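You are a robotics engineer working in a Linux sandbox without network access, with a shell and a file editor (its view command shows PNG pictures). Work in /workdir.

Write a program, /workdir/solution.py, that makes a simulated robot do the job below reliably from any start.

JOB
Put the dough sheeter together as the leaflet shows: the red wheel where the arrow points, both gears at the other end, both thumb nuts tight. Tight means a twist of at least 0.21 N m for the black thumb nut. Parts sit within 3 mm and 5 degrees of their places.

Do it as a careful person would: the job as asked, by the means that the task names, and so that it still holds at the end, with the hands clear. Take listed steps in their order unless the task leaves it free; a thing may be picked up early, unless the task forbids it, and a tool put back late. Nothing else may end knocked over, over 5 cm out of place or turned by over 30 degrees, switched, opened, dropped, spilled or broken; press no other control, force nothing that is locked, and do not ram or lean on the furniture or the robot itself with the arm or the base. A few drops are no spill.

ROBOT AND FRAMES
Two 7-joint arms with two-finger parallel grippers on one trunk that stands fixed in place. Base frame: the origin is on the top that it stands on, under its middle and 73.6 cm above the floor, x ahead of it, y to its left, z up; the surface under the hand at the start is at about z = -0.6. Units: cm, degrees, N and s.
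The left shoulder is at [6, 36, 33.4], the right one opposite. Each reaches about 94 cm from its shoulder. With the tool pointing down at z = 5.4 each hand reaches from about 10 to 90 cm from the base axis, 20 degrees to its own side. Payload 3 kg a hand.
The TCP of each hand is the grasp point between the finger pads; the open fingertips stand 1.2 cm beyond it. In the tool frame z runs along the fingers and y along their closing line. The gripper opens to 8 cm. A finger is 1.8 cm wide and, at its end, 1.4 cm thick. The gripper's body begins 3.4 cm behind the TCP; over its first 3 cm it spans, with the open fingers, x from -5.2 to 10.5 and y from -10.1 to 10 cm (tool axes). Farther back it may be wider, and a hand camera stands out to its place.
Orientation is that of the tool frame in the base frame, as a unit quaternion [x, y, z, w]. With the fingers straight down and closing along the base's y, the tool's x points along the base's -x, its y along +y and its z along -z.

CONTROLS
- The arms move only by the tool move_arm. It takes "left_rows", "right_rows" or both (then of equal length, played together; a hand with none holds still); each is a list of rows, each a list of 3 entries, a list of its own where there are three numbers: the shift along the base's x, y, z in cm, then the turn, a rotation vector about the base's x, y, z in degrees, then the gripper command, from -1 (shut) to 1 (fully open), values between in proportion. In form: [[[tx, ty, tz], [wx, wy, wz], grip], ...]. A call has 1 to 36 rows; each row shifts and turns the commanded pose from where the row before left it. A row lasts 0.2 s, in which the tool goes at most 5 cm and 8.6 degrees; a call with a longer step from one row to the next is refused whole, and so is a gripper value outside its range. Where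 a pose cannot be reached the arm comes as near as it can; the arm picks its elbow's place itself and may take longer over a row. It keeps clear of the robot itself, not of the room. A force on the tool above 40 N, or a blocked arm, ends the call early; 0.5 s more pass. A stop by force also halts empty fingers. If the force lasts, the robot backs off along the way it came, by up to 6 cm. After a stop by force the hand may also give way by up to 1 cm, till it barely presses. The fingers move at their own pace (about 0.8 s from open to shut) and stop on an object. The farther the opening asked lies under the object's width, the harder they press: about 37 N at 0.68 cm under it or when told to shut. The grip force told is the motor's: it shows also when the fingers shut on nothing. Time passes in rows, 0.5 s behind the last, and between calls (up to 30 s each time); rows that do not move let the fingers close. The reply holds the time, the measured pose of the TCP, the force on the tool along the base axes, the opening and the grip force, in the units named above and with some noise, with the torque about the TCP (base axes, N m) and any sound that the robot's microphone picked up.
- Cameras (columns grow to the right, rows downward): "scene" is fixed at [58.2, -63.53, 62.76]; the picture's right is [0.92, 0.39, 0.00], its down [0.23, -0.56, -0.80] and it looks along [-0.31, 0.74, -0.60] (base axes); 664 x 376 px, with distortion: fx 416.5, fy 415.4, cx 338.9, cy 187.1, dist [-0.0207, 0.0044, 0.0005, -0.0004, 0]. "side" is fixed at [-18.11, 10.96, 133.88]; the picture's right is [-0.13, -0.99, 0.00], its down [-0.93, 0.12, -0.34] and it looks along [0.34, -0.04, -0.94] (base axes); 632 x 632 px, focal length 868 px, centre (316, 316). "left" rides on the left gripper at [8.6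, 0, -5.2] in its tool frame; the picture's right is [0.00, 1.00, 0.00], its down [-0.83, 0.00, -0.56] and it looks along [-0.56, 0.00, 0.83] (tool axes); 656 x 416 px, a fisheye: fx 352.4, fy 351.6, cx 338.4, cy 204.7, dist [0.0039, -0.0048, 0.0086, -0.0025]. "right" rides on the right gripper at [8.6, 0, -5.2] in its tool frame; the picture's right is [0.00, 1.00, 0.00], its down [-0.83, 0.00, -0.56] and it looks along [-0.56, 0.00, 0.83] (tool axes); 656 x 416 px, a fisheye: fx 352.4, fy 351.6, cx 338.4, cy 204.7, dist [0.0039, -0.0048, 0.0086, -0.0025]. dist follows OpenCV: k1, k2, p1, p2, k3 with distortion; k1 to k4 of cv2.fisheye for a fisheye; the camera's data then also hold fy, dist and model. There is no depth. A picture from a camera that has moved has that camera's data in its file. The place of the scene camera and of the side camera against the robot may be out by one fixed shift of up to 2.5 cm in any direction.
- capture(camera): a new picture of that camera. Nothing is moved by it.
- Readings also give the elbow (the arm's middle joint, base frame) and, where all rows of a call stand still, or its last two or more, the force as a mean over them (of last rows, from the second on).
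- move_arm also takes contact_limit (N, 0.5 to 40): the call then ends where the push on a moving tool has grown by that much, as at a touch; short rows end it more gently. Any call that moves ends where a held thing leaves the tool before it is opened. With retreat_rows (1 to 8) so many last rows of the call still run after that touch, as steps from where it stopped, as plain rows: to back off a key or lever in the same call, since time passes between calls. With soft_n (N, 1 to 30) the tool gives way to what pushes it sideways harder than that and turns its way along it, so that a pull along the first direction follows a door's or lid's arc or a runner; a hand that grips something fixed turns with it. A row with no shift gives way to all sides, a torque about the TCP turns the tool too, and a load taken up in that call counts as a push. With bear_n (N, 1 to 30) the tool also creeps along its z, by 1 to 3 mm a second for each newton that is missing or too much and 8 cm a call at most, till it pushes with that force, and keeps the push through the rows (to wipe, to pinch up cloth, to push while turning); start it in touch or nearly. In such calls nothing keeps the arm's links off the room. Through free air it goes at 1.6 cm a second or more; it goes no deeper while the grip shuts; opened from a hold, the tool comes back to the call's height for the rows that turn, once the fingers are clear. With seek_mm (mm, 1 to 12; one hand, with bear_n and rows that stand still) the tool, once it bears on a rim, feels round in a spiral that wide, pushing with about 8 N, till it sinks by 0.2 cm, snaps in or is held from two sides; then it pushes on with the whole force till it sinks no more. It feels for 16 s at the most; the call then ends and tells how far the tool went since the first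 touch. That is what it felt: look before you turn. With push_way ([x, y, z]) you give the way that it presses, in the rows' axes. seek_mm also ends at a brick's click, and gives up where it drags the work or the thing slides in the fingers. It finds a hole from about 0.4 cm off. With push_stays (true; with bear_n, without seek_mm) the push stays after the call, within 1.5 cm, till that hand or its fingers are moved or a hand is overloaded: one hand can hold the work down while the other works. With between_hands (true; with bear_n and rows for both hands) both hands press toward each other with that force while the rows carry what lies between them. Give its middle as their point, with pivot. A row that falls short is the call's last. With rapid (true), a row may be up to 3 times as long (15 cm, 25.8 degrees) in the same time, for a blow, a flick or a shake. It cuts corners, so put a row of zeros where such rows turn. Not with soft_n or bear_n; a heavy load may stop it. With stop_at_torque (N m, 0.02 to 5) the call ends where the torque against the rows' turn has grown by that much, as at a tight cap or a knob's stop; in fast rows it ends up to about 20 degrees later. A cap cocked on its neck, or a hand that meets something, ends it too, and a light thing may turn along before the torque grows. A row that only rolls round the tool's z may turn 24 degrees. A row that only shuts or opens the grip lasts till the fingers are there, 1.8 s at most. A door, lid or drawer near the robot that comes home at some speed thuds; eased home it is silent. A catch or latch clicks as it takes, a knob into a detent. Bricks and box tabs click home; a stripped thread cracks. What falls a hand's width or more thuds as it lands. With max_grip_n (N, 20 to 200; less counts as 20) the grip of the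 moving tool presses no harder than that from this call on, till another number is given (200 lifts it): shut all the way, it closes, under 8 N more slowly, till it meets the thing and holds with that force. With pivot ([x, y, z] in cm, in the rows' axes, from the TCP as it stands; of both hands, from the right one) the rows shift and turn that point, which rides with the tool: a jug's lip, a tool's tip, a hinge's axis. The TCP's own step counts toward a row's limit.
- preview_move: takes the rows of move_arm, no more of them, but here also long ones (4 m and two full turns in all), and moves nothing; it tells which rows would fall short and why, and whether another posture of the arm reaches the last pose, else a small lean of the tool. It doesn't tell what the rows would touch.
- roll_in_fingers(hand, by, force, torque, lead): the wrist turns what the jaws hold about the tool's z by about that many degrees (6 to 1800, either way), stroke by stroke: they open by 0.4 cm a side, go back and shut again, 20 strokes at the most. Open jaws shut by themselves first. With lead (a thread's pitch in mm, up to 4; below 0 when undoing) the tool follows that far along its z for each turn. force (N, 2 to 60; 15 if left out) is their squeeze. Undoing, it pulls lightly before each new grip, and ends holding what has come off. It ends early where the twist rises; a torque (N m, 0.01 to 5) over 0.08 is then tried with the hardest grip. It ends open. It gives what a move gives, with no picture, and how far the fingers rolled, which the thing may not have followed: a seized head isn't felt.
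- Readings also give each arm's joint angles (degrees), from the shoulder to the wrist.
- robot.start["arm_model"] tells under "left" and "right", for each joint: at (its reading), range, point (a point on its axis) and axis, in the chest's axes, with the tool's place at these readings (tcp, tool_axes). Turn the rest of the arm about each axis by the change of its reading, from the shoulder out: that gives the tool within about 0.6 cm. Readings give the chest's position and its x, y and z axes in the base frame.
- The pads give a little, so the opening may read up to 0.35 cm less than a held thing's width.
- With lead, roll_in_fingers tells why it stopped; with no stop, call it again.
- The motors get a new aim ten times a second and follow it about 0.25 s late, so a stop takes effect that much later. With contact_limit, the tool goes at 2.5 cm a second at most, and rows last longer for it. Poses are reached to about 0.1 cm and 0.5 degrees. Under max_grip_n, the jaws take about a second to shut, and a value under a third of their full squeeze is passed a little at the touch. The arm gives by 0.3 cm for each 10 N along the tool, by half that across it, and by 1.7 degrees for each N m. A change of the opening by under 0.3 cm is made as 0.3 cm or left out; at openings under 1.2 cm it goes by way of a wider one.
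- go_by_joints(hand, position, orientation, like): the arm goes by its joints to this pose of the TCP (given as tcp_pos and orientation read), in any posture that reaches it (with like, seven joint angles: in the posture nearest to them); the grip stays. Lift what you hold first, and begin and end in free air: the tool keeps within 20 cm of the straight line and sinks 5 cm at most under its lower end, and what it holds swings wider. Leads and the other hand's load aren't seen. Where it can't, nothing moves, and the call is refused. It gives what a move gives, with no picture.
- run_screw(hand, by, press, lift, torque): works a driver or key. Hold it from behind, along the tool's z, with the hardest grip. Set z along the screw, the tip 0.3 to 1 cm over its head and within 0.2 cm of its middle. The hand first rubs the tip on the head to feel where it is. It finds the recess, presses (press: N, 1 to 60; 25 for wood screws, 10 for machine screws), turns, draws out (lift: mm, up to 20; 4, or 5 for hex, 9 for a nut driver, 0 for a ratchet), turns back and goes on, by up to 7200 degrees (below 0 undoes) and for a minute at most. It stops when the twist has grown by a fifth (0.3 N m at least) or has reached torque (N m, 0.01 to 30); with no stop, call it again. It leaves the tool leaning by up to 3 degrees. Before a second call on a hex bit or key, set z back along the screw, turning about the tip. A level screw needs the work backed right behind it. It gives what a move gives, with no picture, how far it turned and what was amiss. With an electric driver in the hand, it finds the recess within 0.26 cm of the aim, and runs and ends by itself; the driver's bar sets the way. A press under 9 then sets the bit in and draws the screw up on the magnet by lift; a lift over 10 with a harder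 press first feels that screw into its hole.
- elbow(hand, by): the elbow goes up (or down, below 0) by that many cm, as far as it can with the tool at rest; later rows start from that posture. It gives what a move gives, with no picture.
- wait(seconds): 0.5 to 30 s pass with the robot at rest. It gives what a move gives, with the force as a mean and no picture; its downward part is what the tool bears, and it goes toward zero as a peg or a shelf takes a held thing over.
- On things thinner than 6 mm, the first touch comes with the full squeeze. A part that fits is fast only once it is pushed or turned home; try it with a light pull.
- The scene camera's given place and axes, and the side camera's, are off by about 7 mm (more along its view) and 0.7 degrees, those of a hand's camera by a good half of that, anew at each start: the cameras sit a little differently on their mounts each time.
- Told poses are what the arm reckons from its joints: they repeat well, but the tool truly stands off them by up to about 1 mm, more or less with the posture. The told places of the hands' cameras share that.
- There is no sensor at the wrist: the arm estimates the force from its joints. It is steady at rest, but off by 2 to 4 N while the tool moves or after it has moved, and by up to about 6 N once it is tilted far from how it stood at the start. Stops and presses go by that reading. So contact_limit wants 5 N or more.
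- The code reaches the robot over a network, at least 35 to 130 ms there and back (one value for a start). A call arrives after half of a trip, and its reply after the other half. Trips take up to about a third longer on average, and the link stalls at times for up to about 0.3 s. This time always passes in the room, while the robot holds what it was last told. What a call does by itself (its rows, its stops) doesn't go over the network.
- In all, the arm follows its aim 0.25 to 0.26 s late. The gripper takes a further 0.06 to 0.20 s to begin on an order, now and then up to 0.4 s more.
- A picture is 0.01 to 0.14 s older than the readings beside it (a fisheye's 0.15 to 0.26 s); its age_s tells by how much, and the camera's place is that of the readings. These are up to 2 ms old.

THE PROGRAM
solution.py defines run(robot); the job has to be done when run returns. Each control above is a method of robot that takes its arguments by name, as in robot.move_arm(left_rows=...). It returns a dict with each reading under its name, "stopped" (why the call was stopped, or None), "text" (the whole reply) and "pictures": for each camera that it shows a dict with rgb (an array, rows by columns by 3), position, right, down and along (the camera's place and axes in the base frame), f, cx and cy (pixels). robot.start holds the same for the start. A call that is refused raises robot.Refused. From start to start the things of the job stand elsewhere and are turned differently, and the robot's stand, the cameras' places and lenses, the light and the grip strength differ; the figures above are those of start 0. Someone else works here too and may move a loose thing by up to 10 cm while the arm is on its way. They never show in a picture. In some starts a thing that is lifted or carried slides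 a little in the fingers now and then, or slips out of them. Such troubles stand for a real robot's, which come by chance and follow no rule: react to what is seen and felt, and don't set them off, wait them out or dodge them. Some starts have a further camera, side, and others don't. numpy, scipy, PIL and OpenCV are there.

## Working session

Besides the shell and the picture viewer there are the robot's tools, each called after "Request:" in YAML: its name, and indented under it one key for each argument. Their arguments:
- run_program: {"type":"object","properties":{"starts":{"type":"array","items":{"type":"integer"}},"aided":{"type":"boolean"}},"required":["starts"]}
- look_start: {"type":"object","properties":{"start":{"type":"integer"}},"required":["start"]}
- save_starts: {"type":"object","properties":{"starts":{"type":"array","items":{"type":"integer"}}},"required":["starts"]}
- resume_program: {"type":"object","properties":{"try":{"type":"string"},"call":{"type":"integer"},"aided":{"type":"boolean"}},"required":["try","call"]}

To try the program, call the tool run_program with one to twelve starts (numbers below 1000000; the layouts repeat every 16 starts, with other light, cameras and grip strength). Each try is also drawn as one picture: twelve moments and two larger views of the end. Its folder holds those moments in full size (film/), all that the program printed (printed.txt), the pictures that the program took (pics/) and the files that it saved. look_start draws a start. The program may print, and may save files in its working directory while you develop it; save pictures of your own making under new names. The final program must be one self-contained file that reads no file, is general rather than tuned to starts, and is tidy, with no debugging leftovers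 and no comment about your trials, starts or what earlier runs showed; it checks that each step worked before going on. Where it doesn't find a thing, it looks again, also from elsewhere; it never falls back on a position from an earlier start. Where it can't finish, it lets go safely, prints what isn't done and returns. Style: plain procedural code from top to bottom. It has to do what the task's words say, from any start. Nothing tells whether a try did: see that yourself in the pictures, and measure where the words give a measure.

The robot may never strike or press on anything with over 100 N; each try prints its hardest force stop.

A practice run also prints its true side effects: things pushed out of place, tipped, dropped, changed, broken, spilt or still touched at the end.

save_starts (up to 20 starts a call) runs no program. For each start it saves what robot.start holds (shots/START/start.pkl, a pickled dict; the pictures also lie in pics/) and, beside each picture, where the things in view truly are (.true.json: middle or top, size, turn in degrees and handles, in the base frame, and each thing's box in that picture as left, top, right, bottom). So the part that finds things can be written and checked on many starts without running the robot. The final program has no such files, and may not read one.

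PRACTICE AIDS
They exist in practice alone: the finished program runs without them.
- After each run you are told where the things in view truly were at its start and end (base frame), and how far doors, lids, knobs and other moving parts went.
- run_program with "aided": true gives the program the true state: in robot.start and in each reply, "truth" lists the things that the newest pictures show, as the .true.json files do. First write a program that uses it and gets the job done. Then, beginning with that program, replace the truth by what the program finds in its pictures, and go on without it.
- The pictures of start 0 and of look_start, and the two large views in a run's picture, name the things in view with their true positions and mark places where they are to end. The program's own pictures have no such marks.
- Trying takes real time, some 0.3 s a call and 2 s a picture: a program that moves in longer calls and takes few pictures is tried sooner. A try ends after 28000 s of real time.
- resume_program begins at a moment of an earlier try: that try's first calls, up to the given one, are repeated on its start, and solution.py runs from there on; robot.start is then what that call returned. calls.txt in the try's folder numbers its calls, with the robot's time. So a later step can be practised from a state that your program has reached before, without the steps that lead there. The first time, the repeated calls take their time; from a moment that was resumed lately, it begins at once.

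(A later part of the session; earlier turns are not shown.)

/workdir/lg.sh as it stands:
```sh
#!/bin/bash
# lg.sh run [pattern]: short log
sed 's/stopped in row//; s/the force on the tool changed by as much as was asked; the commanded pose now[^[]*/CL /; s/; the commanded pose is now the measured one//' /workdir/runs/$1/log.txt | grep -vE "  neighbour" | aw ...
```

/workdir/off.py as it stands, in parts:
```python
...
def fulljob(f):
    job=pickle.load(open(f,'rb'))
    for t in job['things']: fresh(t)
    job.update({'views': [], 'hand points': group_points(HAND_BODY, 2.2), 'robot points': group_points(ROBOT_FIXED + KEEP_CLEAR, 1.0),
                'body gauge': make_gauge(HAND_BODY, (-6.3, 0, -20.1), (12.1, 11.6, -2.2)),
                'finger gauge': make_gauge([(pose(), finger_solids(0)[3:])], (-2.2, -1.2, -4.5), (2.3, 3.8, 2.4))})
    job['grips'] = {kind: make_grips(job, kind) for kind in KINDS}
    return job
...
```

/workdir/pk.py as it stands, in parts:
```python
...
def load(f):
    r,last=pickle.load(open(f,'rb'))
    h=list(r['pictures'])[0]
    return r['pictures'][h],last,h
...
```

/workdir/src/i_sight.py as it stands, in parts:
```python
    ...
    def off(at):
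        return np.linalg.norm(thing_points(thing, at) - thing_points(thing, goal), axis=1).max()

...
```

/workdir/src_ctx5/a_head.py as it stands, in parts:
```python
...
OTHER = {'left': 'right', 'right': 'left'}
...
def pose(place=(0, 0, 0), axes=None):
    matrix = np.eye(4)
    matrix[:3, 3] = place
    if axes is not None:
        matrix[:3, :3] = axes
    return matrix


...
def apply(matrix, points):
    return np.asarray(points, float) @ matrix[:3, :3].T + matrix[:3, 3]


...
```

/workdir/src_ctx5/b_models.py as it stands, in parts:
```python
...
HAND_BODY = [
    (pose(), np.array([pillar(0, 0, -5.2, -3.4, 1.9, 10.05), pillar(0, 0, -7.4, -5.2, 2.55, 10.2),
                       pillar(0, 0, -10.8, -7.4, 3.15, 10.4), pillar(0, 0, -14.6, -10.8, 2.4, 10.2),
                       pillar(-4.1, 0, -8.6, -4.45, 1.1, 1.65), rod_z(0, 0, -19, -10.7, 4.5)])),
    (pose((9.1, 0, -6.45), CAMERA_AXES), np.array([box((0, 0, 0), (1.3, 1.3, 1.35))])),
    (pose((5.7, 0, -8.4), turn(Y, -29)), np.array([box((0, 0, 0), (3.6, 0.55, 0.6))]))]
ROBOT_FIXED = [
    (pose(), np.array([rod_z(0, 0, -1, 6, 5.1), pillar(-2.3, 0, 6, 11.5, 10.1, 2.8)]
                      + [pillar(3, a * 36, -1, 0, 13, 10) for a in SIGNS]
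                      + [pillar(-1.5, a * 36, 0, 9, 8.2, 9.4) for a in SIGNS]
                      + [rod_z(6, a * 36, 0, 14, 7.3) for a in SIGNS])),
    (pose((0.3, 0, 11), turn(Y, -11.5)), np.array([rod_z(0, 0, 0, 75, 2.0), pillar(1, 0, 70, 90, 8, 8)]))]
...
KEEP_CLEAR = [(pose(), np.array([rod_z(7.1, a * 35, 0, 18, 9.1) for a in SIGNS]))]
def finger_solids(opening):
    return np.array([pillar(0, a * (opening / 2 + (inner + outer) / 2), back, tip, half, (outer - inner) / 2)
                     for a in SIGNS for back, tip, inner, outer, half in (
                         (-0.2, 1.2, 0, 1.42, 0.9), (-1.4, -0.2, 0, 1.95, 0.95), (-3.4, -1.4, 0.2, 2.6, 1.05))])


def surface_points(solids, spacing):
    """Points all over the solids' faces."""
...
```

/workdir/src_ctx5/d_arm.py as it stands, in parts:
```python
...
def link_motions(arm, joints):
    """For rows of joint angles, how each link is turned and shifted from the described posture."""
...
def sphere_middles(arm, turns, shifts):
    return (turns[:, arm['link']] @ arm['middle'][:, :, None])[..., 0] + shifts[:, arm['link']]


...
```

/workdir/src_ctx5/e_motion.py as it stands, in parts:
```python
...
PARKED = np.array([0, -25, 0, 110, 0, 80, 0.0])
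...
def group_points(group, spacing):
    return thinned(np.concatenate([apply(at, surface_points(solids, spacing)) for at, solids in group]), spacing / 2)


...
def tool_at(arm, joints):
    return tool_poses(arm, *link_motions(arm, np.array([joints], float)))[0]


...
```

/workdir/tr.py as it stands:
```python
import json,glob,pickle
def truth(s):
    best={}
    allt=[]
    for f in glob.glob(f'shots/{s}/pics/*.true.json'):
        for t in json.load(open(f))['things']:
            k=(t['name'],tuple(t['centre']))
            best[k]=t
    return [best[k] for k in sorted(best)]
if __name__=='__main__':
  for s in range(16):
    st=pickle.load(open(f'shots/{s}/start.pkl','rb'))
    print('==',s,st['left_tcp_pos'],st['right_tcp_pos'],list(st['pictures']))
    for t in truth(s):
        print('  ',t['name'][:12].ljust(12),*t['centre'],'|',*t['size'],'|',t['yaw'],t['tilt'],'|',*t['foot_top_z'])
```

View /workdir/v/a.png

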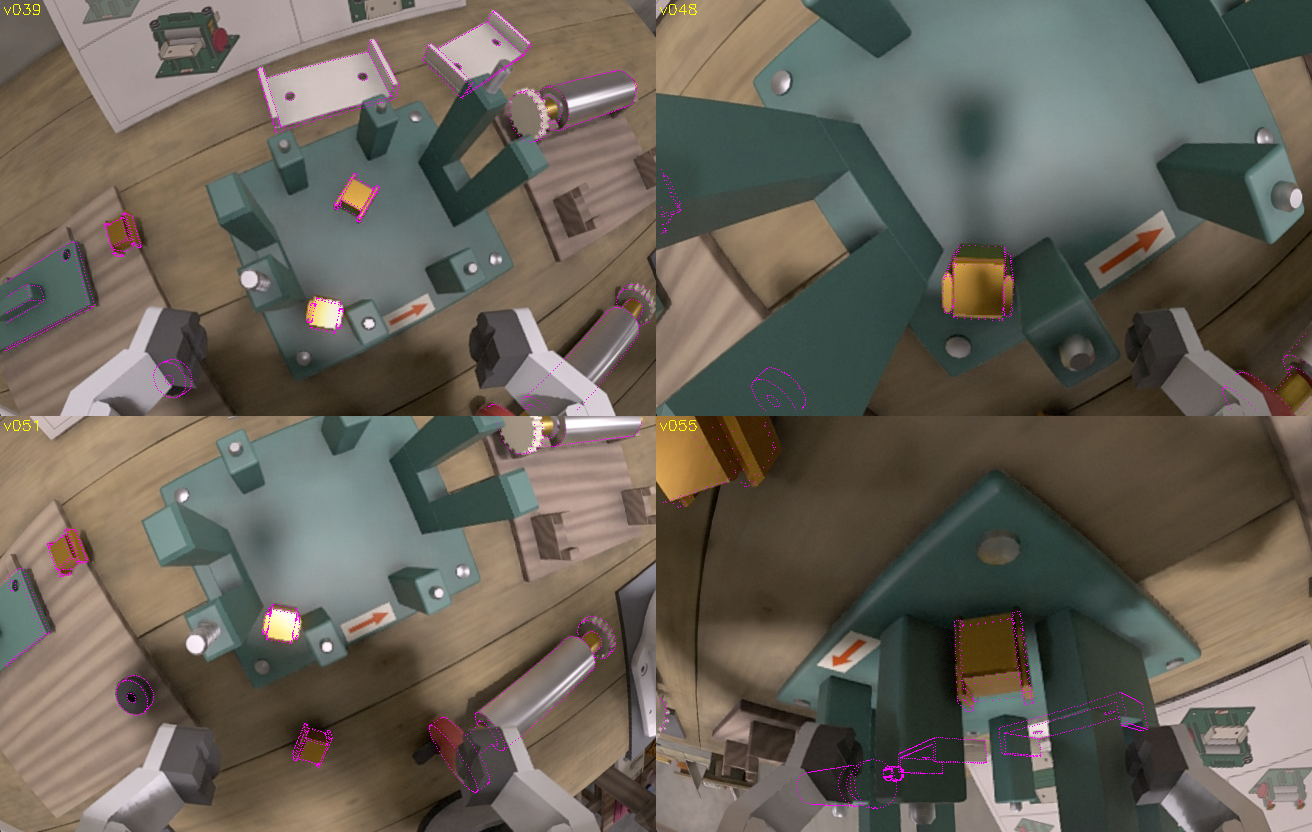

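```bash
cd /workdir && ./lg.sh 020_start7 "  !|sound|doubtful|seated\?|refused|no route|no plan|plan |dragg|cramped|take " 250 | tail -32
```

```text
[ 651   98] no route right [  29.6   28.3   38.7  142.2  -53.9  -10.3 -114. ] [160.49  59.25 -60.   105.12  16.04  66.02  19.24]
[ 659   99] plan block right exact 50.5 tilt 10 [-0.    0.64  1.05] 4.2 22.5 0
[ 660  100] refused right [ 28.2    9.33  60.   129.22  -1.87  38.83 -42.41] it found no way there; nothing moved
[ 664  101] no route right [ 42.4  25.8  40.1 123.3  -2.9  45.2 -11.8] [ -8.88 -88.24 100.   102.71  48.02  80.28  -0.12]
[ 666  104] no route right [ 42.4  25.8  40.1 123.3  -2.9  45.2 -11.8] [160.69  59.13 -60.   105.59  16.03  65.74  19.27]
[ 673  105] plan block right exact 69.0 tilt 20 [-0.    0.03  1.23] 4.2 22.5 0
[ 679  106] refused right [ 87.94   3.53   0.   132.48  26.46  32.02 115.23] it found no way there; nothing moved
[ 686  108] plan block right exact 70.5 tilt 10 [-0.    0.64  1.05] 4.2 22.5 0
[ 687  108] refused right [ 87.86   4.64   0.   129.23  10.86  39.34 -51.46] it found no way there; nothing moved
[ 693  110] plan block right exact 88.8 tilt 20 [-0.    0.03  1.23] 4.2 22.5 0
[ 697  110] refused right [ 87.24  -3.39  -0.45 128.14  20.91  42.81 119.  ] it found no way there; nothing moved
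[ 706  111] plan block right exact 90.8 tilt 10 [-0.    0.64  1.05] 4.2 22.5 0
[ 709  114] no route right [ 23.3  26.6  58.9 140.  -23.9  19.   64.9] [ 28.2    9.38  60.   129.25  -1.88  38.81 -42.66]
[ 716  117] no route right [ 22.1  30.7  59.3 133.  -17.4  32.4  27.7] [  14.18   41.08   60.    134.42   -8.77   15.33 -187.89]
[ 724  119] plan block right exact 109.0 tilt 20 [-0.    0.03  1.23] 4.2 22.5 0
[ 729  119] refused right [ 87.93   3.53   0.   132.44  26.47  32.1  115.08] it found no way there; nothing moved
[ 736  121] plan block right exact 111.3 tilt 10 [-0.    0.64  1.05] 4.2 22.5 0
[ 737  121] refused right [ 87.86   4.62   0.   129.11  10.92  39.55 -52.01] it found no way there; nothing moved
[ 743  122] plan block right exact 129.0 tilt 20 [-0.    0.03  1.23] 4.2 22.5 0
[ 749  123] refused right [ 87.93   3.53   0.   132.45  26.46  32.06 115.16] it found no way there; nothing moved
[ 756  124] plan block right exact 130.9 tilt 10 [-0.    0.64  1.05] 4.2 22.5 0
[ 757  124] refused right [ 87.82   4.63   0.   128.93  10.86  39.7  -51.82] it found no way there; nothing moved
[ 767  128] no route right [ 22.9  26.6  59.3 140.  -24.2  19.3  65.5] [ 32.28  33.63  40.   123.03  43.79  40.01 101.94]
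[ 771  132] no route right [ 22.9  26.6  59.3 140.  -24.2  19.3  65.5] [  14.66   39.99   60.    134.51   -5.81   15.45 -189.88]
[ 778  133] plan block right exact 148.9 tilt 20 [-0.    0.03  1.23] 4.2 22.5 0
[ 782  137] no route right [  29.2   28.2   38.7  142.2  -56.   -10.2 -112.3] [ 87.93   3.61   0.   132.46  26.48  31.94 115.26]
[ 791  140] no route right [  30.2   28.5   38.   141.8  -55.8  -10.3 -112.3] [ -9.18 -88.28 100.   102.25  47.99  80.4    0.  ]
[ 796  144] no route right [  30.2   28.5   38.   141.8  -55.8  -10.3 -112.3] [160.49  59.43 -60.   105.11  16.21  65.97  19.18]
[ 804  146] plan block right exact 150.8 tilt 10 [-0.    0.64  1.05] 4.2 22.5 0
[ 804  146] refused right [ 28.24   9.24  60.   129.25  -1.65  38.9  -43.05] it found no way there; nothing moved
[ 811  147] plan block right exact 168.7 tilt 20 [-0.    0.03  1.23] 4.2 22.5 0
[ 815  147] refused right [ 86.53  -4.67   0.03 126.75  20.02  45.35 119.  ] it found no way there; nothing moved
```

```bash
cd /workdir && ./lg.sh 020_start11 "  !|sound|doubtful|seated\?|refused|no route|no plan|plan |dragg|cramped|take |laid|inspect" 220 | head -40;  echo; ./lg.sh 020_start14 "  !|sound|doubtful|seated\?|refused|no route|no plan|plan |dragg|laid|candid" 200 | tail -n +12 | head -50
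```

```text
[ 228   53] inspect plate ['v021', 'v022'] 0.54 [55.57 27.93 -0.16] [ 0.01 -0.16  0.2 ] [-0.  0.  1.]
[ 270   58] inspect bridge ['v035', 'v036', 'v037'] 0.44 [44.7  12.46  0.66] [ 0.11 -0.13  0.32] [0.07 0.09 0.99]
[ 270   58] plan bridge left shift 8.7 tilt 7 [0.   0.   2.58] 8.0 7.5 0
[ 280   59] take left True [ 0.03 -0.03  0.03]
[ 301   59] laid [58.   39.   -0.08] [-0.04 -0.02 -0.24]
[ 311   62] no route left [ 68.7   2.7  14.3 134.3  -1.5  43.4 -65.8] [   6.21  -72.06  100.    122.88   33.     46.24 -158.78]
[ 313   64] no route left [ 68.7   2.7  14.3 134.3  -1.5  43.4 -65.8] [ -4.68 -72.36 100.   104.46  28.34  84.32 -26.72]
[ 315   66] no route left [ 68.7   2.7  14.3 134.3  -1.5  43.4 -65.8] [  0.6  -72.28 100.   110.2   34.02  79.42   6.78]
[ 317   68] no route left [ 68.7   2.7  14.3 134.3  -1.5  43.4 -65.8] [147.65  62.01 -60.    77.53  23.84  99.5   39.9 ]
[ 319   69] no route left [ 68.7   2.7  14.3 134.3  -1.5  43.4 -65.8] [-14.91 -68.01 100.    98.49  46.16  87.71  50.98]
[ 320   71] no route left [ 68.7   2.7  14.3 134.3  -1.5  43.4 -65.8] [   1.85  -76.78  100.    114.71   41.4    54.37 -196.08]
[ 322   73] no route left [ 68.7   2.7  14.3 134.3  -1.5  43.4 -65.8] [139.02  38.35 -20.   101.71 -42.91  86.94 -40.28]
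[ 324   75] no route left [ 68.7   2.7  14.3 134.3  -1.5  43.4 -65.8] [141.2   26.23 -20.   119.95 -57.8   72.49 -56.24]
[ 327   78] no route left [ 68.7   2.7  14.3 134.3  -1.5  43.4 -65.8] [146.18  54.68 -40.    83.29 -20.9   90.69 -70.4 ]
[ 331   80] no route left [ 68.7   2.7  14.3 134.3  -1.5  43.4 -65.8] [151.74  38.09 -40.   106.32 -32.89  69.37 -87.11]
[ 334   82] no route left [ 68.7   2.7  14.3 134.3  -1.5  43.4 -65.8] [155.22  34.32 -40.   111.36 -27.5   76.44 -10.91]
[ 336   84] no route left [ 68.7   2.7  14.3 134.3  -1.5  43.4 -65.8] [  5.29 -80.47 100.   111.58  24.78  75.31 -49.49]
[ 338   86] no route left [ 68.7   2.7  14.3 134.3  -1.5  43.4 -65.8] [138.1   35.14 -20.   104.26 -29.94  84.99  28.26]
[ 342   88] no route left [ 68.7   2.7  14.3 134.3  -1.5  43.4 -65.8] [155.42  41.15 -40.   105.22 -18.67  80.5   20.13]
[ 347   91] no route left [ 68.7   2.7  14.3 134.3  -1.5  43.4 -65.8] [147.65  62.01 -60.    77.53  23.84  99.5   39.9 ]
[ 350   93] no route left [ 68.7   2.7  14.3 134.3  -1.5  43.4 -65.8] [141.24  75.72 -60.    55.35  18.94 116.41  15.42]
[ 354   95] no route left [ 68.7   2.7  14.3 134.3  -1.5  43.4 -65.8] [ 153.27   40.65  -40.    106.8   -34.54   63.48 -117.55]
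[ 357   97] no route left [ 68.7   2.7  14.3 134.3  -1.5  43.4 -65.8] [   1.85  -76.78  100.    114.71   41.4    54.37 -196.08]
[ 374   98] inspect wheel roller ['v041', 'v042'] 0.4 [  6.36 -18.38   2.97] [-0.17 -0.19  0.18] [0.04 0.   1.  ]
[ 375   99] plan wheel roller left shift 9.6 tilt 27 [0.72 0.   0.  ] 5.8 12.0 0
[ 377  101] no route left [ 66.7  -3.3  22.1 144.6  55.8  25.7  67.5] [ 66.97  13.64  20.   136.37 -70.05  17.28 -53.11]
[ 387  102] inspect wheel roller ['v043', 'v044'] 0.45 [  6.37 -18.38   3.03] [ 0.01 -0.    0.06] [0.04 0.   1.  ]
[ 388  104] plan wheel roller left shift 11.2 tilt 30 [1.44 0.   0.  ] 5.8 9.0 2.4
[ 406  105] take left True [-0.01  0.06  0.08]
[ 413  105] refused left [  22.57    5.47    6.88  138.08  -61.73   14.39 -191.29] it found no way there; nothing moved
[ 420  105]   ! creep glide left  11 (left hand): CL [  5.13 -17.71   3.17] off [0.05 0.03 0.4 ] 0.2 F [-1.7, 2.3, -5.0] w 3.87
[ 420  105] laid [  6.36 -18.41   3.02] [0.05 0.03 0.1 ]
[ 436  108] no route left [ 66.3  19.4   0.4 118.7  56.2  60.6  99.9] [   6.16  -69.45  100.    120.55   28.42   47.91 -155.3 ]
[ 438  110] no route left [ 66.3  19.4   0.4 118.7  56.2  60.6  99.9] [   1.67  -74.82  100.    112.21   38.     55.95 -193.31]
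[ 440  112] no route left [ 66.3  19.4   0.4 118.7  56.2  60.6  99.9] [ 70.09  53.84  60.    86.13 -73.08 109.09 -82.33]
[ 443  115] no route left [ 66.3  19.4   0.4 118.7  56.2  60.6  99.9] [ 155.95   54.74  -60.     91.61    2.24   74.89 -120.02]
[ 446  117] no route left [ 66.3  19.4   0.4 118.7  56.2  60.6  99.9] [147.04  62.84 -60.    73.21  24.59 102.7   41.19]
[ 448  120] no route left [ 66.3  19.4   0.4 118.7  56.2  60.6  99.9] [152.53  78.25 -80.    71.37  42.9  110.64  31.48]
[ 450  121] no route left [ 66.3  19.4   0.4 118.7  56.2  60.6  99.9] [ -5.08 -71.62 100.   101.2   27.43  86.96 -25.25]
[ 452  123] no route left [ 66.3  19.4   0.4 118.7  56.2  60.6  99.9] [ -9.57 -62.36 100.   103.27  33.87  86.83  -3.21]

[ 203   34] plan wheel roller left shift 8.8 tilt 0 [-2.92  0.    0.  ] 5.9 9.0 0
[ 227   35] refused left [ 20.12  22.76 -40.   135.28  30.61  30.12 105.38] it found no way there; nothing moved
[ 241   35]   ! creep glide left  10 (left hand): CL [19.02 -2.06  1.74] off [-0.05  0.03  0.3 ] 0.2 F [0.4, -1.4, -3.6] w 3.86
[ 241   35] laid [17.63 -4.61  1.99] [-0.05  0.03 -0.  ]
[ 251   37] plan wheel roller left shift 14.1 tilt 15 [4.38 0.   0.  ] 4.6 7.5 2.4
[ 282   38] laid [50.   57.    2.21] [-0.    0.   -0.13]
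[ 294   39] plan wheel roller left exact 18.7 tilt 10 [-0.73  0.    0.  ] 5.9 7.5 0
[ 312   40] refused left [ 77.6    6.27 -78.93 143.16  10.52  56.51  61.44] it found no way there; nothing moved
[ 320   41] laid [50.   57.    2.21] [-0.01 -0.   -0.15]
[ 333   43] plan wheel roller left exact 20.8 tilt 0 [0.73 0.   0.  ] 5.9 7.5 0
[ 354   43] laid [50.   57.    2.21] [ 0.04  0.01 -0.16]
[ 363   45] plan wheel roller left exact 23.0 tilt 10 [-0.73  0.    0.  ] 5.9 7.5 0
[ 375   45]   ! rise glide left  4 (left hand): the held thing left the tool [50.76 56.56  6.56] off [-0.01  0.   -2.89] 0.1 F [0.3, -2.3, 0.3] w 1.65
[ 397   50] candidate wheel roller [50.31 57.15  1.99] 0.47 6
[ 406   51] plan wheel roller left exact 24.0 tilt 10 [-2.19  0.    0.  ] 5.9 7.5 0
[ 443   52]   ! push_home glide left  10 (left hand): CL [33.3  15.78  4.71] off [-0.01  0.02  0.27] 0.2 F [-0.2, -0.4, -1.3] w 3.86
[ 468   54] plan block right exact 10.0 tilt 10 [ 0.   -0.15  0.84] 4.2 13.5 0
[ 481   55]   ! rise glide right  7 (right hand): the held thing left the tool [22.03 25.9   8.91] off [-0.06 -0.04 -5.81] 0.2 F [-1.5, 0.3, -0.5] w 0.0
[ 498   56] candidate block [21.84 25.91  0.34] 0.6 0
[ 506   58] plan block right exact 10.9 tilt 0 [-0.    0.45  0.85] 4.2 7.5 0
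[ 548   61] plan block left exact 9.5 tilt 10 [ 0.   -0.15  0.84] 4.2 7.5 0
[ 597   63] plan plain roller left exact 3.6 tilt 0 [-0.73  0.    0.  ] 5.9 7.5 0
[ 645   66] plan block right shift 9.6 tilt 0 [0.   0.   0.55] 4.7 15.0 0
[ 679   66]   ! creep glide right  10 (right hand): CL [13.99 13.1   0.95] off [0.01 0.04 0.41] 0.3 F [-1.0, 0.8, 1.4] w 2.69
[ 679   66] laid [14.   13.    0.37] [0.01 0.04 0.11]
[ 690   68] plan block right exact 10.7 tilt 10 [-0.    0.2   1.13] 4.2 22.5 0
[ 695   68] refused right [ 84.64   7.03   0.   127.11   6.9   36.95 -29.79] it found no way there; nothing moved
[ 705   70] plan block right exact 9.5 tilt 0 [0.   0.   1.15] 4.2 7.5 0
[ 725   70]   ! put_in travel right stopped (right hand): the held thing left the tool [28.55 18.72 17.33] off [-4.62 -1.87 -6.12] 25.4 F [-1.1, -0.4, -0.5] w 0.0
[ 802   80] refused right [ 77.73  21.87   0.   119.57  19.35  48.67 -31.35] it found no way there; nothing moved
[ 806   82] no route right [ 57.8  23.2  20.4 119.8   8.7  47.3 -24.4] [ 86.11  16.59   0.   133.01  46.26  17.02 102.82]
[ 807   83] no route right [ 57.8  23.2  20.4 119.8   8.7  47.3 -24.4] [  59.45   18.3    20.    135.2   -62.41    6.79 -133.96]
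[ 808   84] no route right [ 57.8  23.2  20.4 119.8   8.7  47.3 -24.4] [ 68.94  16.33  20.   138.5   39.59   4.22 106.1 ]
[ 816   85] plan block right exact 30.6 tilt 10 [-0.    0.2   1.13] 4.2 22.5 0
[ 821   85] refused right [ 84.61   6.96   0.   127.23   6.68  36.82 -28.72] it found no way there; nothing moved
[ 826   87] no route right [ 83.7  16.9  -0.5 128.6   0.1  34.5 -37.1] [ 86.14  16.54   0.   133.08  46.31  16.99 102.79]
[ 833   88] plan block right exact 50.6 tilt 10 [-0.    0.2   1.13] 4.2 22.5 0
[ 834   89] no route right [  81.7   16.6   -1.1  138.2  -43.3    1.2 -148. ] [ 84.58   6.99   0.   127.16   6.61  36.85 -28.4 ]
[ 846   90] plan block right exact 70.5 tilt 10 [-0.    0.2   1.13] 4.2 22.5 0
[ 846   90] refused right [ 84.59   6.84   0.   127.17   6.51  36.96 -28.  ] it found no way there; nothing moved
[ 850   92] no route right [ 84.3  16.7  -1.2 128.5   0.8  34.8 -37.5] [ 86.01  16.27   0.   133.12  45.81  17.2  103.2 ]
[ 859   93] plan block right exact 90.8 tilt 10 [-0.    0.2   1.13] 4.2 22.5 0
[ 865   94] refused right [ 84.67   7.09   0.   126.98   6.88  37.01 -29.7 ] it found no way there; nothing moved
[ 874   95] plan block right exact 110.6 tilt 10 [-0.    0.2   1.13] 4.2 13.5 0
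[ 875   97] no route right [ 84.6  16.5   1.6 133.4  45.4  16.3 103.5] [ 85.1   16.89   0.   129.29   9.21  24.87 -30.87]
[ 883   98] plan block right exact 130.6 tilt 10 [-0.    0.2   1.13] 4.2 22.5 0
[ 883   98] refused right [ 84.6    6.91   0.   127.14   6.54  36.92 -28.11] it found no way there; nothing moved
[ 896  100] plan block right exact 150.6 tilt 10 [-0.    0.2   1.13] 4.2 22.5 0
[ 903  101] refused right [ 84.61   6.93   0.   127.16   6.56  36.9  -28.23] it found no way there; nothing moved
[ 914  102] plan block right exact 170.7 tilt 10 [-0.    0.2   1.13] 4.2 13.5 0
```

```bash
cd /workdir && cat x_guard.py; grep -l "preview" runs/*/calls.txt; for f in $(grep -l "preview" runs/*/calls.txt); do d=$(dirname $f); echo $d; (cat $d/log.txt $d/printed.txt 2>/dev/null) | head -30 | cut -c1-420; done; grep -h "  !" runs/020*/log.txt | grep -vE "as much as was asked|held thing left|twist at the wrist" | cut -c1-260 | head -30
```

```text
def run(robot):
    job = begin(robot)
    debug(job['arms']['right']['range'])
    park(job, 'left'); job['bounds'][0, 3] = -20
    chance = np.random.default_rng(1)
    out = []
    hand = 'right'
    for target, bearings in (((6, 36), (-100, -20)), ((0, 0), (-30, 30))):
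      for yaw in range(0, 360, 45):
        start = pose((30, 12 if target[1] else 0, 26), turn(Z, yaw) @ DOWN)
        scene = surroundings(job, hand)
        found = clear_postures(job, hand, [start], scene, 1)
        if not found or not travel(job, hand, found[0][0], scene):
            continue
        for trial in range(22 if target[1] else 10):
            bearing = chance.uniform(*bearings)
            away = turn(Z, bearing)[:, 0]
            axes = turn(np.cross(Z, turn(Z, bearing + chance.normal(0, 30))[:, 0]), chance.choice([0, 0, 15, 30, 45])) @ turn(Z, yaw + chance.uniform(-22, 22)) @ DOWN
            far = pose(np.r_[target, chance.choice([1, 1, 1, 8, 15])] + 24 * away, axes)
            rows = rows_to(job, hand, [far], 100)
            first = [[(far[:3, 3] - job['aim'][hand][:3, 3]).tolist(), rotation_vector(far[:3, :3] @ job['aim'][hand][:3, :3].T).tolist(), 0.0]]
            rows = first + [[(-0.6 * away).tolist(), [0, 0, 0], 0.0]] * 32
            reply = robot.preview_move(**{hand + '_rows': rows})
            out.append((target, far, away, joints_now(job, hand), {k: v for k, v in reply.items() if k != 'pictures'}))
    _pickle.dump(out, open('guard.pkl', 'wb'))
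runs/004_start0/calls.txt
runs/011_start3/calls.txt
runs/004_start0
move left [35 40 38] err [ 0.03 -0.08 -0.08] 0.34 [-4.6, -50.0, -2.5, 154.2, -1.9, 75.4, -5.8] 0.7 []
move right [ 38 -10  34] err [-0.05  0.    0.02] 0.16 [25.6, -24.7, 12.6, 142.3, 5.9, 61.9, 34.4] 0.91 []
{'stopped': None, 'text': 'right hand would fall short: row 2, 3 (row 2: joint 4 at its end (1 is at the shoulder); short by 14.0 cm and 0.0 degrees; no clear posture reaches the last pose from here)', 'right hand would fall short': 'row 2, 3 (row 2: joint 4 at its end (1 is at the shoulder); short by 14.0 cm and 0.0 degrees; no clear posture reaches the last pose from here)', 'pictures': {}}
STOP stopped in row 13 (left hand): the arm was blocked; the commanded pose is now the measured one
move left [38.    7.88 45.11] err [-0.44  5.11 -1.11] 16.2 [47.4, -49.4, -20.2, 156.2, 31.8, 43.7, -62.3] 1.36 []
move right [ 38 -10  34] err [-0.01  0.01 -0.03] 0.34 [39.8, -23.9, -0.6, 142.2, -0.3, 61.8, -51.0] 1.83 []
move right [ 38 -10  34] err [ 0.03 -0.02  0.08] 0.47 [34.5, -24.2, 4.3, 142.3, 1.9, 61.6, -22.1] 0.65 []
move right [ 38 -10  34] err [ 0.01  0.01 -0.08] 0.33 [29.4, -24.1, 9.0, 142.1, 4.1, 62.0, 5.9] 0.74 []
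move right [ 38 -10  34] err [-0.01  0.04  0.05] 0.36 [24.2, -24.8, 13.9, 142.2, 6.4, 61.9, 33.7] 0.67 []
move right [ 38 -10  34] err [-0.04 -0.07  0.02] 0.29 [19.0, -25.6, 18.6, 142.4, 9.0, 62.1, 61.7] 0.69 []
move right [ 38 -10  34] err [ 0.01  0.08 -0.05] 0.27 [15.3, -25.6, 22.0, 141.9, 10.7, 62.7, 90.2] 0.71 []
move right [ 38 -10  34] err [ 0.02 -0.02  0.01] 0.3 [9.8, -26.9, 26.9, 141.8, 13.5, 63.3, 117.7] 0.69 []
move right [ 38 -10  34] err [-0.01 -0.04 -0.01] 0.57 [25.1, -24.8, 12.8, 142.4, 6.5, 61.7, 33.4] 1.38 []
move right [ 38 -10  34] err [ 0.   -0.06 -0.01] 0.41 [24.9, -24.8, 13.2, 142.4, 6.1, 61.8, 34.4] 0.4 []
move right [ 38 -10  34] err [-0.04  0.06  0.  ] 0.4 [25.0, -24.4, 13.1, 141.9, 6.1, 62.4, 34.0] 0.43 []
move right [ 38 -10  34] err [ 0.   -0.04 -0.01] 0.23 [39.0, -23.8, 0.0, 142.1, 0.0, 62.0, -51.0] 1.43 []
move right [ 38 -10  38] err [-0.03 -0.07  0.03] 0.47 [41.1, -34.1, -23.2, 160.0, 85.1, 58.8, -37.0] 1.66 []
move right [ 38 -15  38] err [0.03 0.03 0.11] 0.58 [15.6, -32.7, 15.3, 142.1, 8.6, 69.5, 26.0] 1.31 []
move right [ 40 -40  38] err [-0.04 -0.04 -0.09] 0.81 [4.2, -39.4, -9.3, 147.4, -5.8, 72.3, -1.7] 1.03 []
move left [35 20 34] err [ 0.01  0.07 -0.04] 0.44 [34.2, -40.6, -5.0, 154.6, -3.3, 65.6, -58.4] 0.96 []
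move left [14.84  8.57 33.6 ] err [-0.1  -0.04  0.04] 0.56 [66.5, -50.7, 0.1, 161.3, 10.3, 69.0, -87.2] 1.03 []
STOP stopped in row 3 (left hand): the arm was blocked (forearm on something outside); the commanded pose is now the measured one
move left [22.78 13.15 41.87] err [-6.82 -4.12 -7.16] 34.55 [61.0, -51.0, -0.6, 160.2, 15.7, 71.4, -94.5] 0.87 []
move left [ 18.75 -13.91  40.2 ] err [-0.   -0.02  0.03] 0.18 [55.5, -12.4, 16.7, 123.2, 12.1, 62.6, -53.0] 0.88 []
move left [15.78 -4.19 21.51] err [-0.03  0.04  0.  ] 0.17 [54.5, -11.6, 23.2, 149.1, 1.6, 45.3, -44.1] 0.75 []
move left [13.   -2.97 19.3 ] err [ 0.06 -0.02  0.02] 0.49 [54.0, -13.6, 27.3, 155.8, 10.1, 36.5, -17.2] 0.64 []
move left [16.39 -7.77 18.01] err [-0.04 -0.   -0.04] 0.54 [54.5, -1.5, 23.3, 145.6, -7.2, 37.1, -76.6] 1.15 []
move left [13.89 -9.32 18.41] err [-0.02  0.02 -0.06] 0.41 [56.0, -2.7, 25.7, 148.5, -24.9, 28.7, -97.0] 0.87 []
move left [11.97 -7.77 20.3 ] err [ 0.06 -0.01  0.05] 0.43 [53.1, -0.1, 26.6, 137.3, 9.1, 56.3, 24.1] 2.32 []
move left [35 20 34] err [-0.02  0.07 -0.03] 0.41 [42.6, -41.3, -12.6, 154.3, -8.7, 66.5, -53.8] 1.18 []
runs/011_start3
[   3    3] [[-164.  164.]
 [ -99.   99.]
 [-164.  164.]
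 [   6.  174.]
 [-164.  164.]
 [ -33.  179.]
 [-209.  119.]]
[ 534  132]   ! rise glide right stopped in row 3 (right hand): the force on the tool passed its limit at 65 N (the readings are from after the [27.66  8.13  3.07] off [  0.21   0.85 -16.28] 3.3 F [1.5, 7.6, 7.6] w 3.74
```

```bash
cd /workdir && export OMP_NUM_THREADS=1; python3 - <<'E'
import pickle,re,collections
o=pickle.load(open('runs/011_start3/guard.pkl','rb'))
c=collections.Counter(re.sub(r'[\d.]+','N',re.sub(r'row [\d, ]+\(','(',r[4]['text']))[:230] for r in o)
for k,n in c.most_common(14): print(n,k)
E
grep -h refused runs/0{18,20}*/log.txt | sed 's/^[^r]*//' | awk '{k=$2 int($4/8) int($5/8) int($9/20); if(!(k in s)){s[k]=1; print}}' | cut -c1-120; python3 -c "
import cv2; a=cv2.imread('/workdir/start0/pics/000_scene.png'); import glob; f=sorted(glob.glob('/workdir/runs/020_start7/film/*')); print(f); b=cv2.imread(f[-3]); print(b.shape); cv2.imwrite('/workdir/v/a.png',b)"
```

```text
201 right hand would fall short: (row N: the arm would meet the robot's body; short by N cm and N degrees; no clear posture reaches the last pose from here)
25 right hand would fall short: (row N: the arm would meet the other arm; short by N cm and N degrees; no clear posture reaches the last pose from here)
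13 every row is in reach
8 right hand would fall short: (row N: the arm would meet the robot's body; short by N cm and N degrees; no clear posture reaches the last pose from here; it does with the tool turned by [-N, N, N] degrees about the base axes)
3 right hand would fall short: (row N: the arm would meet the robot's body; short by N cm and N degrees; no clear posture reaches the last pose from here; it does with the tool turned by [N, N, N] degrees about the base axes)
2 right hand would fall short: (row N: joint N at its end (N is at the shoulder); short by N cm and N degrees; no clear posture reaches the last pose from here)
2 right hand would fall short: (row N: joint N, N at its end (N is at the shoulder); short by N cm and N degrees; no clear posture reaches the last pose from here)
1 right hand would fall short: (row N: the arm would meet the robot's body; short by N cm and N degrees; no clear posture reaches the last pose from here; it does with the tool turned by [-N, -N, N] degrees about the base axes)
1 right hand would fall short: (row N: the arm would meet the robot's body; short by N cm and N degrees; no clear posture reaches the last pose from here; it does with the tool turned by [N, N, -N] degrees about the base axes)
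refused left [  77.7     4.01    0.    125.74    4.79   53.77 -134.35] it found no way there; nothing moved
refused right [ 34.06  25.66  40.   136.85 114.16  26.93  17.39] it found no way there; nothing moved
refused right [ 53.41  28.88 -20.   134.44  71.35 -10.64 -31.96] it found no way there; nothing moved
refused right [  77.83    5.99    0.    136.19  -40.9    11.39 -126.59] it found no way there; nothing moved
refused left [  22.57    5.47    6.88  138.08  -61.73   14.39 -191.29] it found no way there; nothing moved
refused left [ 20.12  22.76 -40.   135.28  30.61  30.12 105.38] it found no way there; nothing moved
refused right [ 84.64   7.03   0.   127.11   6.9   36.95 -29.79] it found no way there; nothing moved
refused right [ 77.73  21.87   0.   119.57  19.35  48.67 -31.35] it found no way there; nothing moved
refused right [ 28.22   9.79  60.   129.32  -2.52  38.51 -41.92] it found no way there; nothing moved
refused right [ 67.95   4.9   20.   129.21   8.29  39.22 -49.91] it found no way there; nothing moved
refused right [ 87.24  -3.39  -0.45 128.14  20.91  42.81 119.  ] it found no way there; nothing moved
refused right [ 21.28   4.15  60.   131.33  -4.93  46.7   48.48] it found no way there; nothing moved
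refused left [ -35.43  -25.3    26.07  163.55   25.2    32.19 -209.  ] it found no way there; nothing moved
['/workdir/runs/020_start7/film/00_0s.png', '/workdir/runs/020_start7/film/01_26s.png', '/workdir/runs/020_start7/film/02_66s.png', '/workdir/runs/020_start7/film/03_112s.png', '/workdir/runs/020_start7/film/04_140s.png', '/workdir/runs/020_start7/film/05_206s.png', '/workdir/runs/020_start7/film/06_258s.png', '/workdir/runs/020_start7/film/07_359s.png', '/workdir/runs/020_start7/film/08_445s.png', '/workdir/runs/020_start7/film/09_554s.png', '/workdir/runs/020_start7/film/10_802s.png', '/workdir/runs/020_start7/film/11_840s.png']
(400, 640, 3)
```

View /workdir/runs/020_start7/film.png

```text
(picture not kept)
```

```bash
cd /workdir && export OMP_NUM_THREADS=1; cat > t31.py <<'E'
exec(open('/workdir/off.py').read())
import re
job=fulljob('runs/020_start7/c05.pkl')
trunk=cKDTree(group_points([(pose(),ROBOT_FIXED[0][1][:2]),ROBOT_FIXED[1]],0.7))
feet=cKDTree(group_points([(pose(),ROBOT_FIXED[0][1][4:])]+KEEP_CLEAR,0.7))
HP=np.r_[group_points(HAND_BODY,1),surface_points(finger_solids(8),1)]
def gaps(hand,q,qo=PARKED):
    arm=job['arms'][hand]; m=sphere_middles(arm,*link_motions(arm,np.array([q])))[0]; r=arm['radius']; l=arm['link']; T=tool_at(arm,q); hp=apply(T,HP)
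    o=job['arms'][OTHER[hand]]; mo=sphere_middles(o,*link_motions(o,np.array([qo])))[0]
    return np.r_[T[:3,3], trunk.query(hp)[0].min(), (trunk.query(m)[0]-r)[l>0].min(), feet.query(hp)[0].min(), (feet.query(m)[0]-r)[l>2].min(), (cdist(hp,mo)-r).min(), (cdist(m,mo)-r-r[:,None]).min(), (cdist(hp,m[l<=3])-r[l<=3]).min(), (cdist(hp,m[l==4])-r[l==4]).min()]
if __name__=='__main__':
  print('tcp | trunk hand,arm | feet hand,arm | other hand,arm | own, forearm')
  seen=set()
  for f in sorted(glob.glob('runs/0[12][08]_*/log.txt')):
    for line in open(f):
        m=re.search(r'refused (\w+) \[(.*?)\]',line)
        if m:
            q=np.array(m[2].split(),float); k=(m[1],*np.round(q/12))
            if k not in seen: seen.add(k); print(f[9:16],m[1][0],gaps(m[1],q).round(1),q.round(0))
  A=[]
  for f in glob.glob('runs/020_start*/v*.pkl'):
    _,hand,_,_,_,J=pickle.load(open(f,'rb')); A.append(gaps(hand,J[hand],J[OTHER[hand]]))
  A=np.array(A); print(len(A)); print(np.sort(A[:,3:],0)[[0,2,5,10,20]].round(1))
E
python3 t31.py
```

```text
tcp | trunk hand,arm | feet hand,arm | other hand,arm | own, forearm
start1/ l [ 16.3 -15.8  25.   17.8   8.8   8.9  22.5   0.1   8.2  18.5  -1.2] [  78.    4.    0.  126.    5.   54. -134.]
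start0/ r [14.3 14.6  9.1  1.2  8.  10.4 20.3 13.1 16.2 17.7 -1.2] [ 34.  26.  40. 137. 114.  27.  17.]
start10 r [ 57.  -19.    9.5  39.   22.7  31.   19.9  51.5  35.9  15.4  -1.2] [ 53.  29. -20. 134.  71. -11. -32.]
start10 r [ 56.9 -18.4   9.2  38.6  22.1  29.8  18.8  51.2  35.3  14.8  -1.2] [ 55.  31. -20. 137.  59. -17. -10.]
start10 r [15.3 21.1 23.4 14.3  6.1  4.9 19.6 -1.5  6.4 16.9 -1.2] [  78.    6.    0.  136.  -41.   11. -127.]
start10 r [15.3 21.2 23.4 14.3  6.1  4.8 19.5 -1.6  6.3 16.9 -1.2] [  78.    6.    0.  136.  -41.   11. -126.]
start10 r [15.3 21.2 23.4 14.3  6.1  4.9 19.6 -1.6  6.3 16.9 -1.2] [  78.    6.    0.  136.  -41.   12. -126.]
start11 l [52.5  6.2 21.2 32.9 24.6 31.  24.8 40.2 39.2 17.  -1.2] [  23.    5.    7.  138.  -62.   14. -191.]
start14 l [52.5 55.6  9.9 58.6 29.6 30.5 27.5 80.7 46.4 17.8 -1.2] [ 20.  23. -40. 135.  31.  30. 105.]
start14 l [45.  36.5 15.9 44.5 26.6 21.1 28.7 61.6 47.4 17.2 -1.2] [ 78.   6. -79. 143.  11.  57.  61.]
start14 r [10.7 21.1 23.9 12.6  4.3  6.6 19.9 -0.7  3.4 18.1 -1.2] [ 85.   7.   0. 127.   7.  37. -30.]
start14 r [14.6 18.7 13.2 12.5 11.4  3.7 10.9  2.5  2.8 18.4 -1.2] [ 78.  22.   0. 120.  19.  49. -31.]
start7/ r [ 6.9 19.5 24.   8.9  3.   5.5 20.1 -0.4  3.4 18.1 -1.2] [ 28.  10.  60. 129.  -3.  39. -42.]
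start7/ r [ 6.9 19.5 24.2  8.9  2.2  5.7 20.3 -0.3  3.6 18.2 -1.2] [ 68.   5.  20. 129.   8.  39. -50.]
start7/ r [ 6.5 20.  28.5  9.2  3.1  9.6 24.2 -1.2  7.3 18.1 -1.2] [ 88.  -0.  -1. 131.  23.  37. 119.]
start7/ r [ 7.  19.5 24.2  9.   3.   5.7 20.3 -0.4  3.6 18.1 -1.2] [ 28.   9.  60. 129.  -2.  39. -42.]
start7/ r [ 6.9 19.5 24.2  8.9  2.   5.7 20.3 -0.3  3.6 18.2 -1.2] [ 88.   5.   0. 129.  11.  39. -51.]
start7/ r [ 6.4 20.  32.4  9.7  3.6 13.4 27.9 -0.3 10.  18.3 -1.2] [ 87.  -3.  -0. 128.  21.  43. 119.]
start8/ r [14.1 15.1 23.6 10.2  5.7  7.9 21.3 -0.5  6.7 18.4 -1.2] [ 21.   4.  60. 131.  -5.  47.  48.]
start9/ l [42.7 44.2 22.  47.1 18.7 22.9 21.8 64.5 42.  17.9 -1.2] [ -35.  -25.   26.  164.   25.   32. -209.]
1571
[[ 0.5  1.8  0.1  2.5  0.5  1.6  6.4 -1.2]
 [ 0.9  1.8  0.5  4.3  1.4  1.6  7.6 -1.2]
 [ 1.8  1.9  0.8  5.3  1.9  1.7  8.7 -1.2]
 [ 2.2  2.   1.9  6.4  2.3  1.8  9.9 -1.2]
 [ 2.7  2.4  2.5  7.4  2.7  3.3 11.3 -1.2]]
```

```bash
cd /workdir && ./lg.sh 020_start14 . 200 | awk '/^\[ 333/,/^\[ 443/' | grep -vE "checkpoint|still there|frame v"; echo;  ./lg.sh 020_start10 "  !|sound|seated\?|refused|no plan|plan |dragg|laid|candid" 170 | grep -v "creep glide" | awk '{k=$0; sub(/^\[[^]]*\] */,"",k); print k}' | cut -c1-110 | tail -n +12
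```

```text
[ 333   43] plan wheel roller left exact 20.8 tilt 0 [0.73 0.   0.  ] 5.9 7.5 0
[ 342   43] take left True [-0.   -0.04 -0.04]
[ 343   43] closed 3.86 3.89 [0.3, -1.7, 3.0] 33.7
[ 346   43] lifted 3.86 [0.6, -1.8, -2.8] [0.13, -0.02, -0.1]
[ 347   43] seat v040 0.52 [ 0.12  0.02 -0.14] [ 0.   -0.07 -0.02]
[ 354   43] laid [50.   57.    2.21] [ 0.04  0.01 -0.16]
[ 362   44] inspect wheel roller ['v041', 'v042'] 0.52 [50.11 56.95  1.99] [ 0.11 -0.05 -0.22] [0.08 0.   1.  ]
[ 363   45] plan wheel roller left exact 23.0 tilt 10 [-0.73  0.    0.  ] 5.9 7.5 0
[ 371   45] take left True [-0.01  0.   -0.03]
[ 373   45] closed 3.86 3.89 [-1.0, -0.4, 1.6] 33.2
[ 375   45]   ! rise glide left  4 (left hand): the held thing left the tool [50.76 56.56  6.56] off [-0.01  0.   -2.89] 0.1 F [0.3, -2.3, 0.3] w 1.65
[ 397   50] candidate wheel roller [50.31 57.15  1.99] 0.47 6
[ 405   50] inspect wheel roller ['v049', 'v050'] 0.5 [50.26 57.09  2.05] [-0.04 -0.07  0.06] [0.09 0.   1.  ]
[ 406   51] plan wheel roller left exact 24.0 tilt 10 [-2.19  0.    0.  ] 5.9 7.5 0
[ 413   52] take left True [ 0.02 -0.01  0.01]
[ 415   52] closed 3.86 3.89 [2.5, 0.1, -1.1] 34.1
[ 418   52] lifted 3.86 [0.9, -0.1, -2.3] [0.07, -0.04, -0.14]
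[ 418   52] seat v053 0.51 [ 0.02  0.03 -0.04] [-0.03 -0.4   0.12]
[ 424   52] put in wheel roller height 15.0 entry 8.45 short 0 tilt 15 [ 40.88 -17.13   0.   158.13 -14.15  50.44 -35.95]
[ 425   52] seat v054 0.55 [ 0.    0.   -0.01] [ 0.01  0.09 -0.05]
[ 431   52] seat v055 0.56 [ 0.   -0.   -0.01] [-0.    0.07  0.01]
[ 443   52]   ! push_home glide left  10 (left hand): CL [33.3  15.78  4.71] off [-0.01  0.02  0.27] 0.2 F [-0.2, -0.4, -1.3] w 3.86

candidate nut [36.22 55.43  0.37] 0.57 33
candidate wheel roller [ 15.62 -16.81   1.84] 0.32 5
candidate wheel roller [ 15.62 -16.84   1.89] 0.41 5
plan bridge left shift 8.7 tilt 6 [0.   0.   2.41] 8.0 13.5 0
laid [62.   49.   -0.86] [ 0.04 -0.02  0.02]
candidate plain roller [ 40.81 -17.89   4.35] 0.42 7
plan block right shift -1.4 tilt 35 [-1.15  0.05  0.99] 7.2 18.0 0
refused right [ 53.41  28.88 -20.   134.44  71.35 -10.64 -31.96] it found no way there; nothing moved
laid [34.39  4.94  1.12] [-0.04  0.06 -0.07]
plan block right shift -1.3 tilt 31 [-0.83  0.8   0.6 ] 7.5 16.5 0
refused right [ 54.7   30.94 -20.   136.91  58.85 -17.13  -9.5 ] it found no way there; nothing moved
laid [34.12  5.22  1.18] [-0.09 -0.13 -0.18]
plan block right shift 16.0 tilt 36 [0.   0.   1.15] 4.4 16.5 0
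laid [20.  -1.   0.3] [-0.02 -0.01  0.04]
plan wheel roller left exact 7.9 tilt 15 [-0.8  0.   0. ] 6.2 7.5 0
! push_home glide left  14 (left hand): CL [33.79 16.44  5.  ] off [0.05 0.   0.32] 0.3 F [2.6, 2.0, -4.6] w 4
plan block right exact 19.9 tilt 30 [ 0.   -0.42  0.74] 4.4 22.5 0
refused right [  77.83    5.99    0.    136.19  -40.9    11.39 -126.59] it found no way there; nothing moved
plan block left shift 47.3 tilt 0 [-1.4 -0.   0. ] 4.3 7.5 0
laid [52.   55.    0.34] [0.03 0.01 0.13]
plan block right exact 40.1 tilt 30 [ 0.   -0.42  0.74] 4.4 22.5 0
refused right [  77.82    6.11    0.    136.06  -41.11   11.48 -126.24] it found no way there; nothing moved
plan block left exact 8.6 tilt 10 [-0.    0.15  0.84] 4.4 7.5 0
plan block right exact 60.0 tilt 30 [ 0.   -0.42  0.74] 4.4 22.5 0
refused right [  77.89    6.05    0.    136.03  -41.24   11.67 -125.86] it found no way there; nothing moved
plan block right exact 8.9 tilt 10 [-0.    0.15  0.84] 4.4 9.0 0
plan plain roller right exact 4.4 tilt 5 [0. 0. 0.] 6.2 7.5 0
plan block left shift 23.5 tilt 30 [0.87 0.   0.5 ] 5.0 7.5 0
laid [52.   55.    0.49] [-0.02  0.02  0.12]
plan block right shift 3.7 tilt 0 [0.   0.   0.55] 5.0 22.5 0
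laid [ 56.  -19.    0.3] [ 0.02 -0.    0.03]
plan block left exact 9.5 tilt 0 [0.   0.   1.15] 4.4 7.5 0
laid [52.  55.   0.3] [ 0.05 -0.    0.04]
plan block left exact 9.5 tilt 0 [0.   0.   1.15] 4.4 7.5 0
laid [52.  55.   0.3] [ 0.01 -0.01  0.03]
plan block left exact 13.5 tilt 0 [0.   0.   1.15] 4.4 7.5 0
laid [52.  55.   0.3] [0.02 0.01 0.01]
plan block right exact 9.5 tilt 0 [0.   0.   1.15] 4.4 7.5 0
laid [ 56.  -19.    0.3] [0.04 0.03 0.04]
plan block left exact 13.5 tilt 0 [0.   0.   1.15] 4.4 7.5 0
laid [52.  55.   0.3] [0.04 0.03 0.05]
plan block left exact 9.5 tilt 0 [0.   0.   1.15] 4.4 7.5 0
plan block left exact 14.5 tilt 0 [0.   0.   1.15] 4.4 7.5 0
plan bridge left exact 4.4 tilt 0 [-0.    0.    2.76] 3.5 7.5 0
plan nut left shift 2.9 tilt 0 [0.   0.   0.86] 5.0 7.5 0
laid [42.   61.   -0.07] [-0.    0.04  0.07]
plan nut left shift 8.7 tilt 13 [0.5  0.   0.97] 5.0 7.5 0
laid [34.   61.    0.04] [-0.01 -0.02  0.2 ]
plan nut left shift 2.3 tilt 0 [0.   0.   0.86] 5.0 7.5 0
laid [34.   61.   -0.07] [-0.03  0.05  0.03]
plan nut left shift 2.6 tilt 0 [0.   0.   0.86] 5.0 7.5 0
laid [42.   61.   -0.07] [-0.    0.06 -0.  ]
plan nut left shift 2.5 tilt 0 [0.   0.   0.86] 5.0 7.5 0
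laid [34.   61.   -0.07] [-0.01  0.01 -0.  ]
plan nut left shift 2.3 tilt 0 [0.   0.   0.86] 5.0 7.5 0
laid [42.   61.   -0.07] [-0.01 -0.02  0.03]
plan nut left exact 5.4 tilt 0 [0.   0.   1.16] 5.0 7.5 0
! start_thread glide left  7 (left hand): CL [32.17 23.43 17.1 ] off [-0.04 -0.08  0.74] 0.1 F [3.3, -1.1, -1.
! put_in run_down left the twist at the wrist rose to the torque asked for [32.02 23.44 15.6 ] off [0. 0. 0.] 
plan nut left exact 4.9 tilt 0 [0.   0.   0.86] 5.0 7.5 0
! start_thread glide left  6 (left hand): CL [35.42  7.76 16.82] off [-0.07 -0.03  0.74] 0.4 F [3.5, 0.9, -0.9
! put_in run_down left the twist at the wrist rose to the torque asked for [35.35  7.84 15.66] off [0. 0. 0.] 
plan plate right exact 9.3 tilt 10 [5.75 0.16 2.58] 2.5 13.5 0
plan plate left exact 8.0 tilt 10 [ 5.75 -2.07  2.58] 2.5 7.5 0
candidate plate [51.81 42.18 -0.88] 0.5 0
candidate plate [51.77 42.16 -0.89] 0.41 0
candidate plate [51.8  42.16 -0.91] 0.4 0
candidate plate [51.8  42.16 -0.91] 0.4 0
candidate plate [51.77 42.16 -0.88] 0.29 0
candidate plate [51.76 42.13 -0.88] 0.3 0
candidate plate [51.76 42.13 -0.88] 0.3 0
candidate plate [51.8  42.17 -0.88] 0.23 0
candidate plate [51.8  42.18 -0.88] 0.25 0
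candidate plate [51.8  42.18 -0.88] 0.25 0
plan plate left exact 8.8 tilt 10 [ 5.75 -2.07  2.58] 2.5 7.5 0
! push_home glide left  8 (left hand): CL [42.66 20.71  9.  ] off [ 0.14 -0.    0.29] 0.2 F [4.8, 1.5, -0.5] w
```

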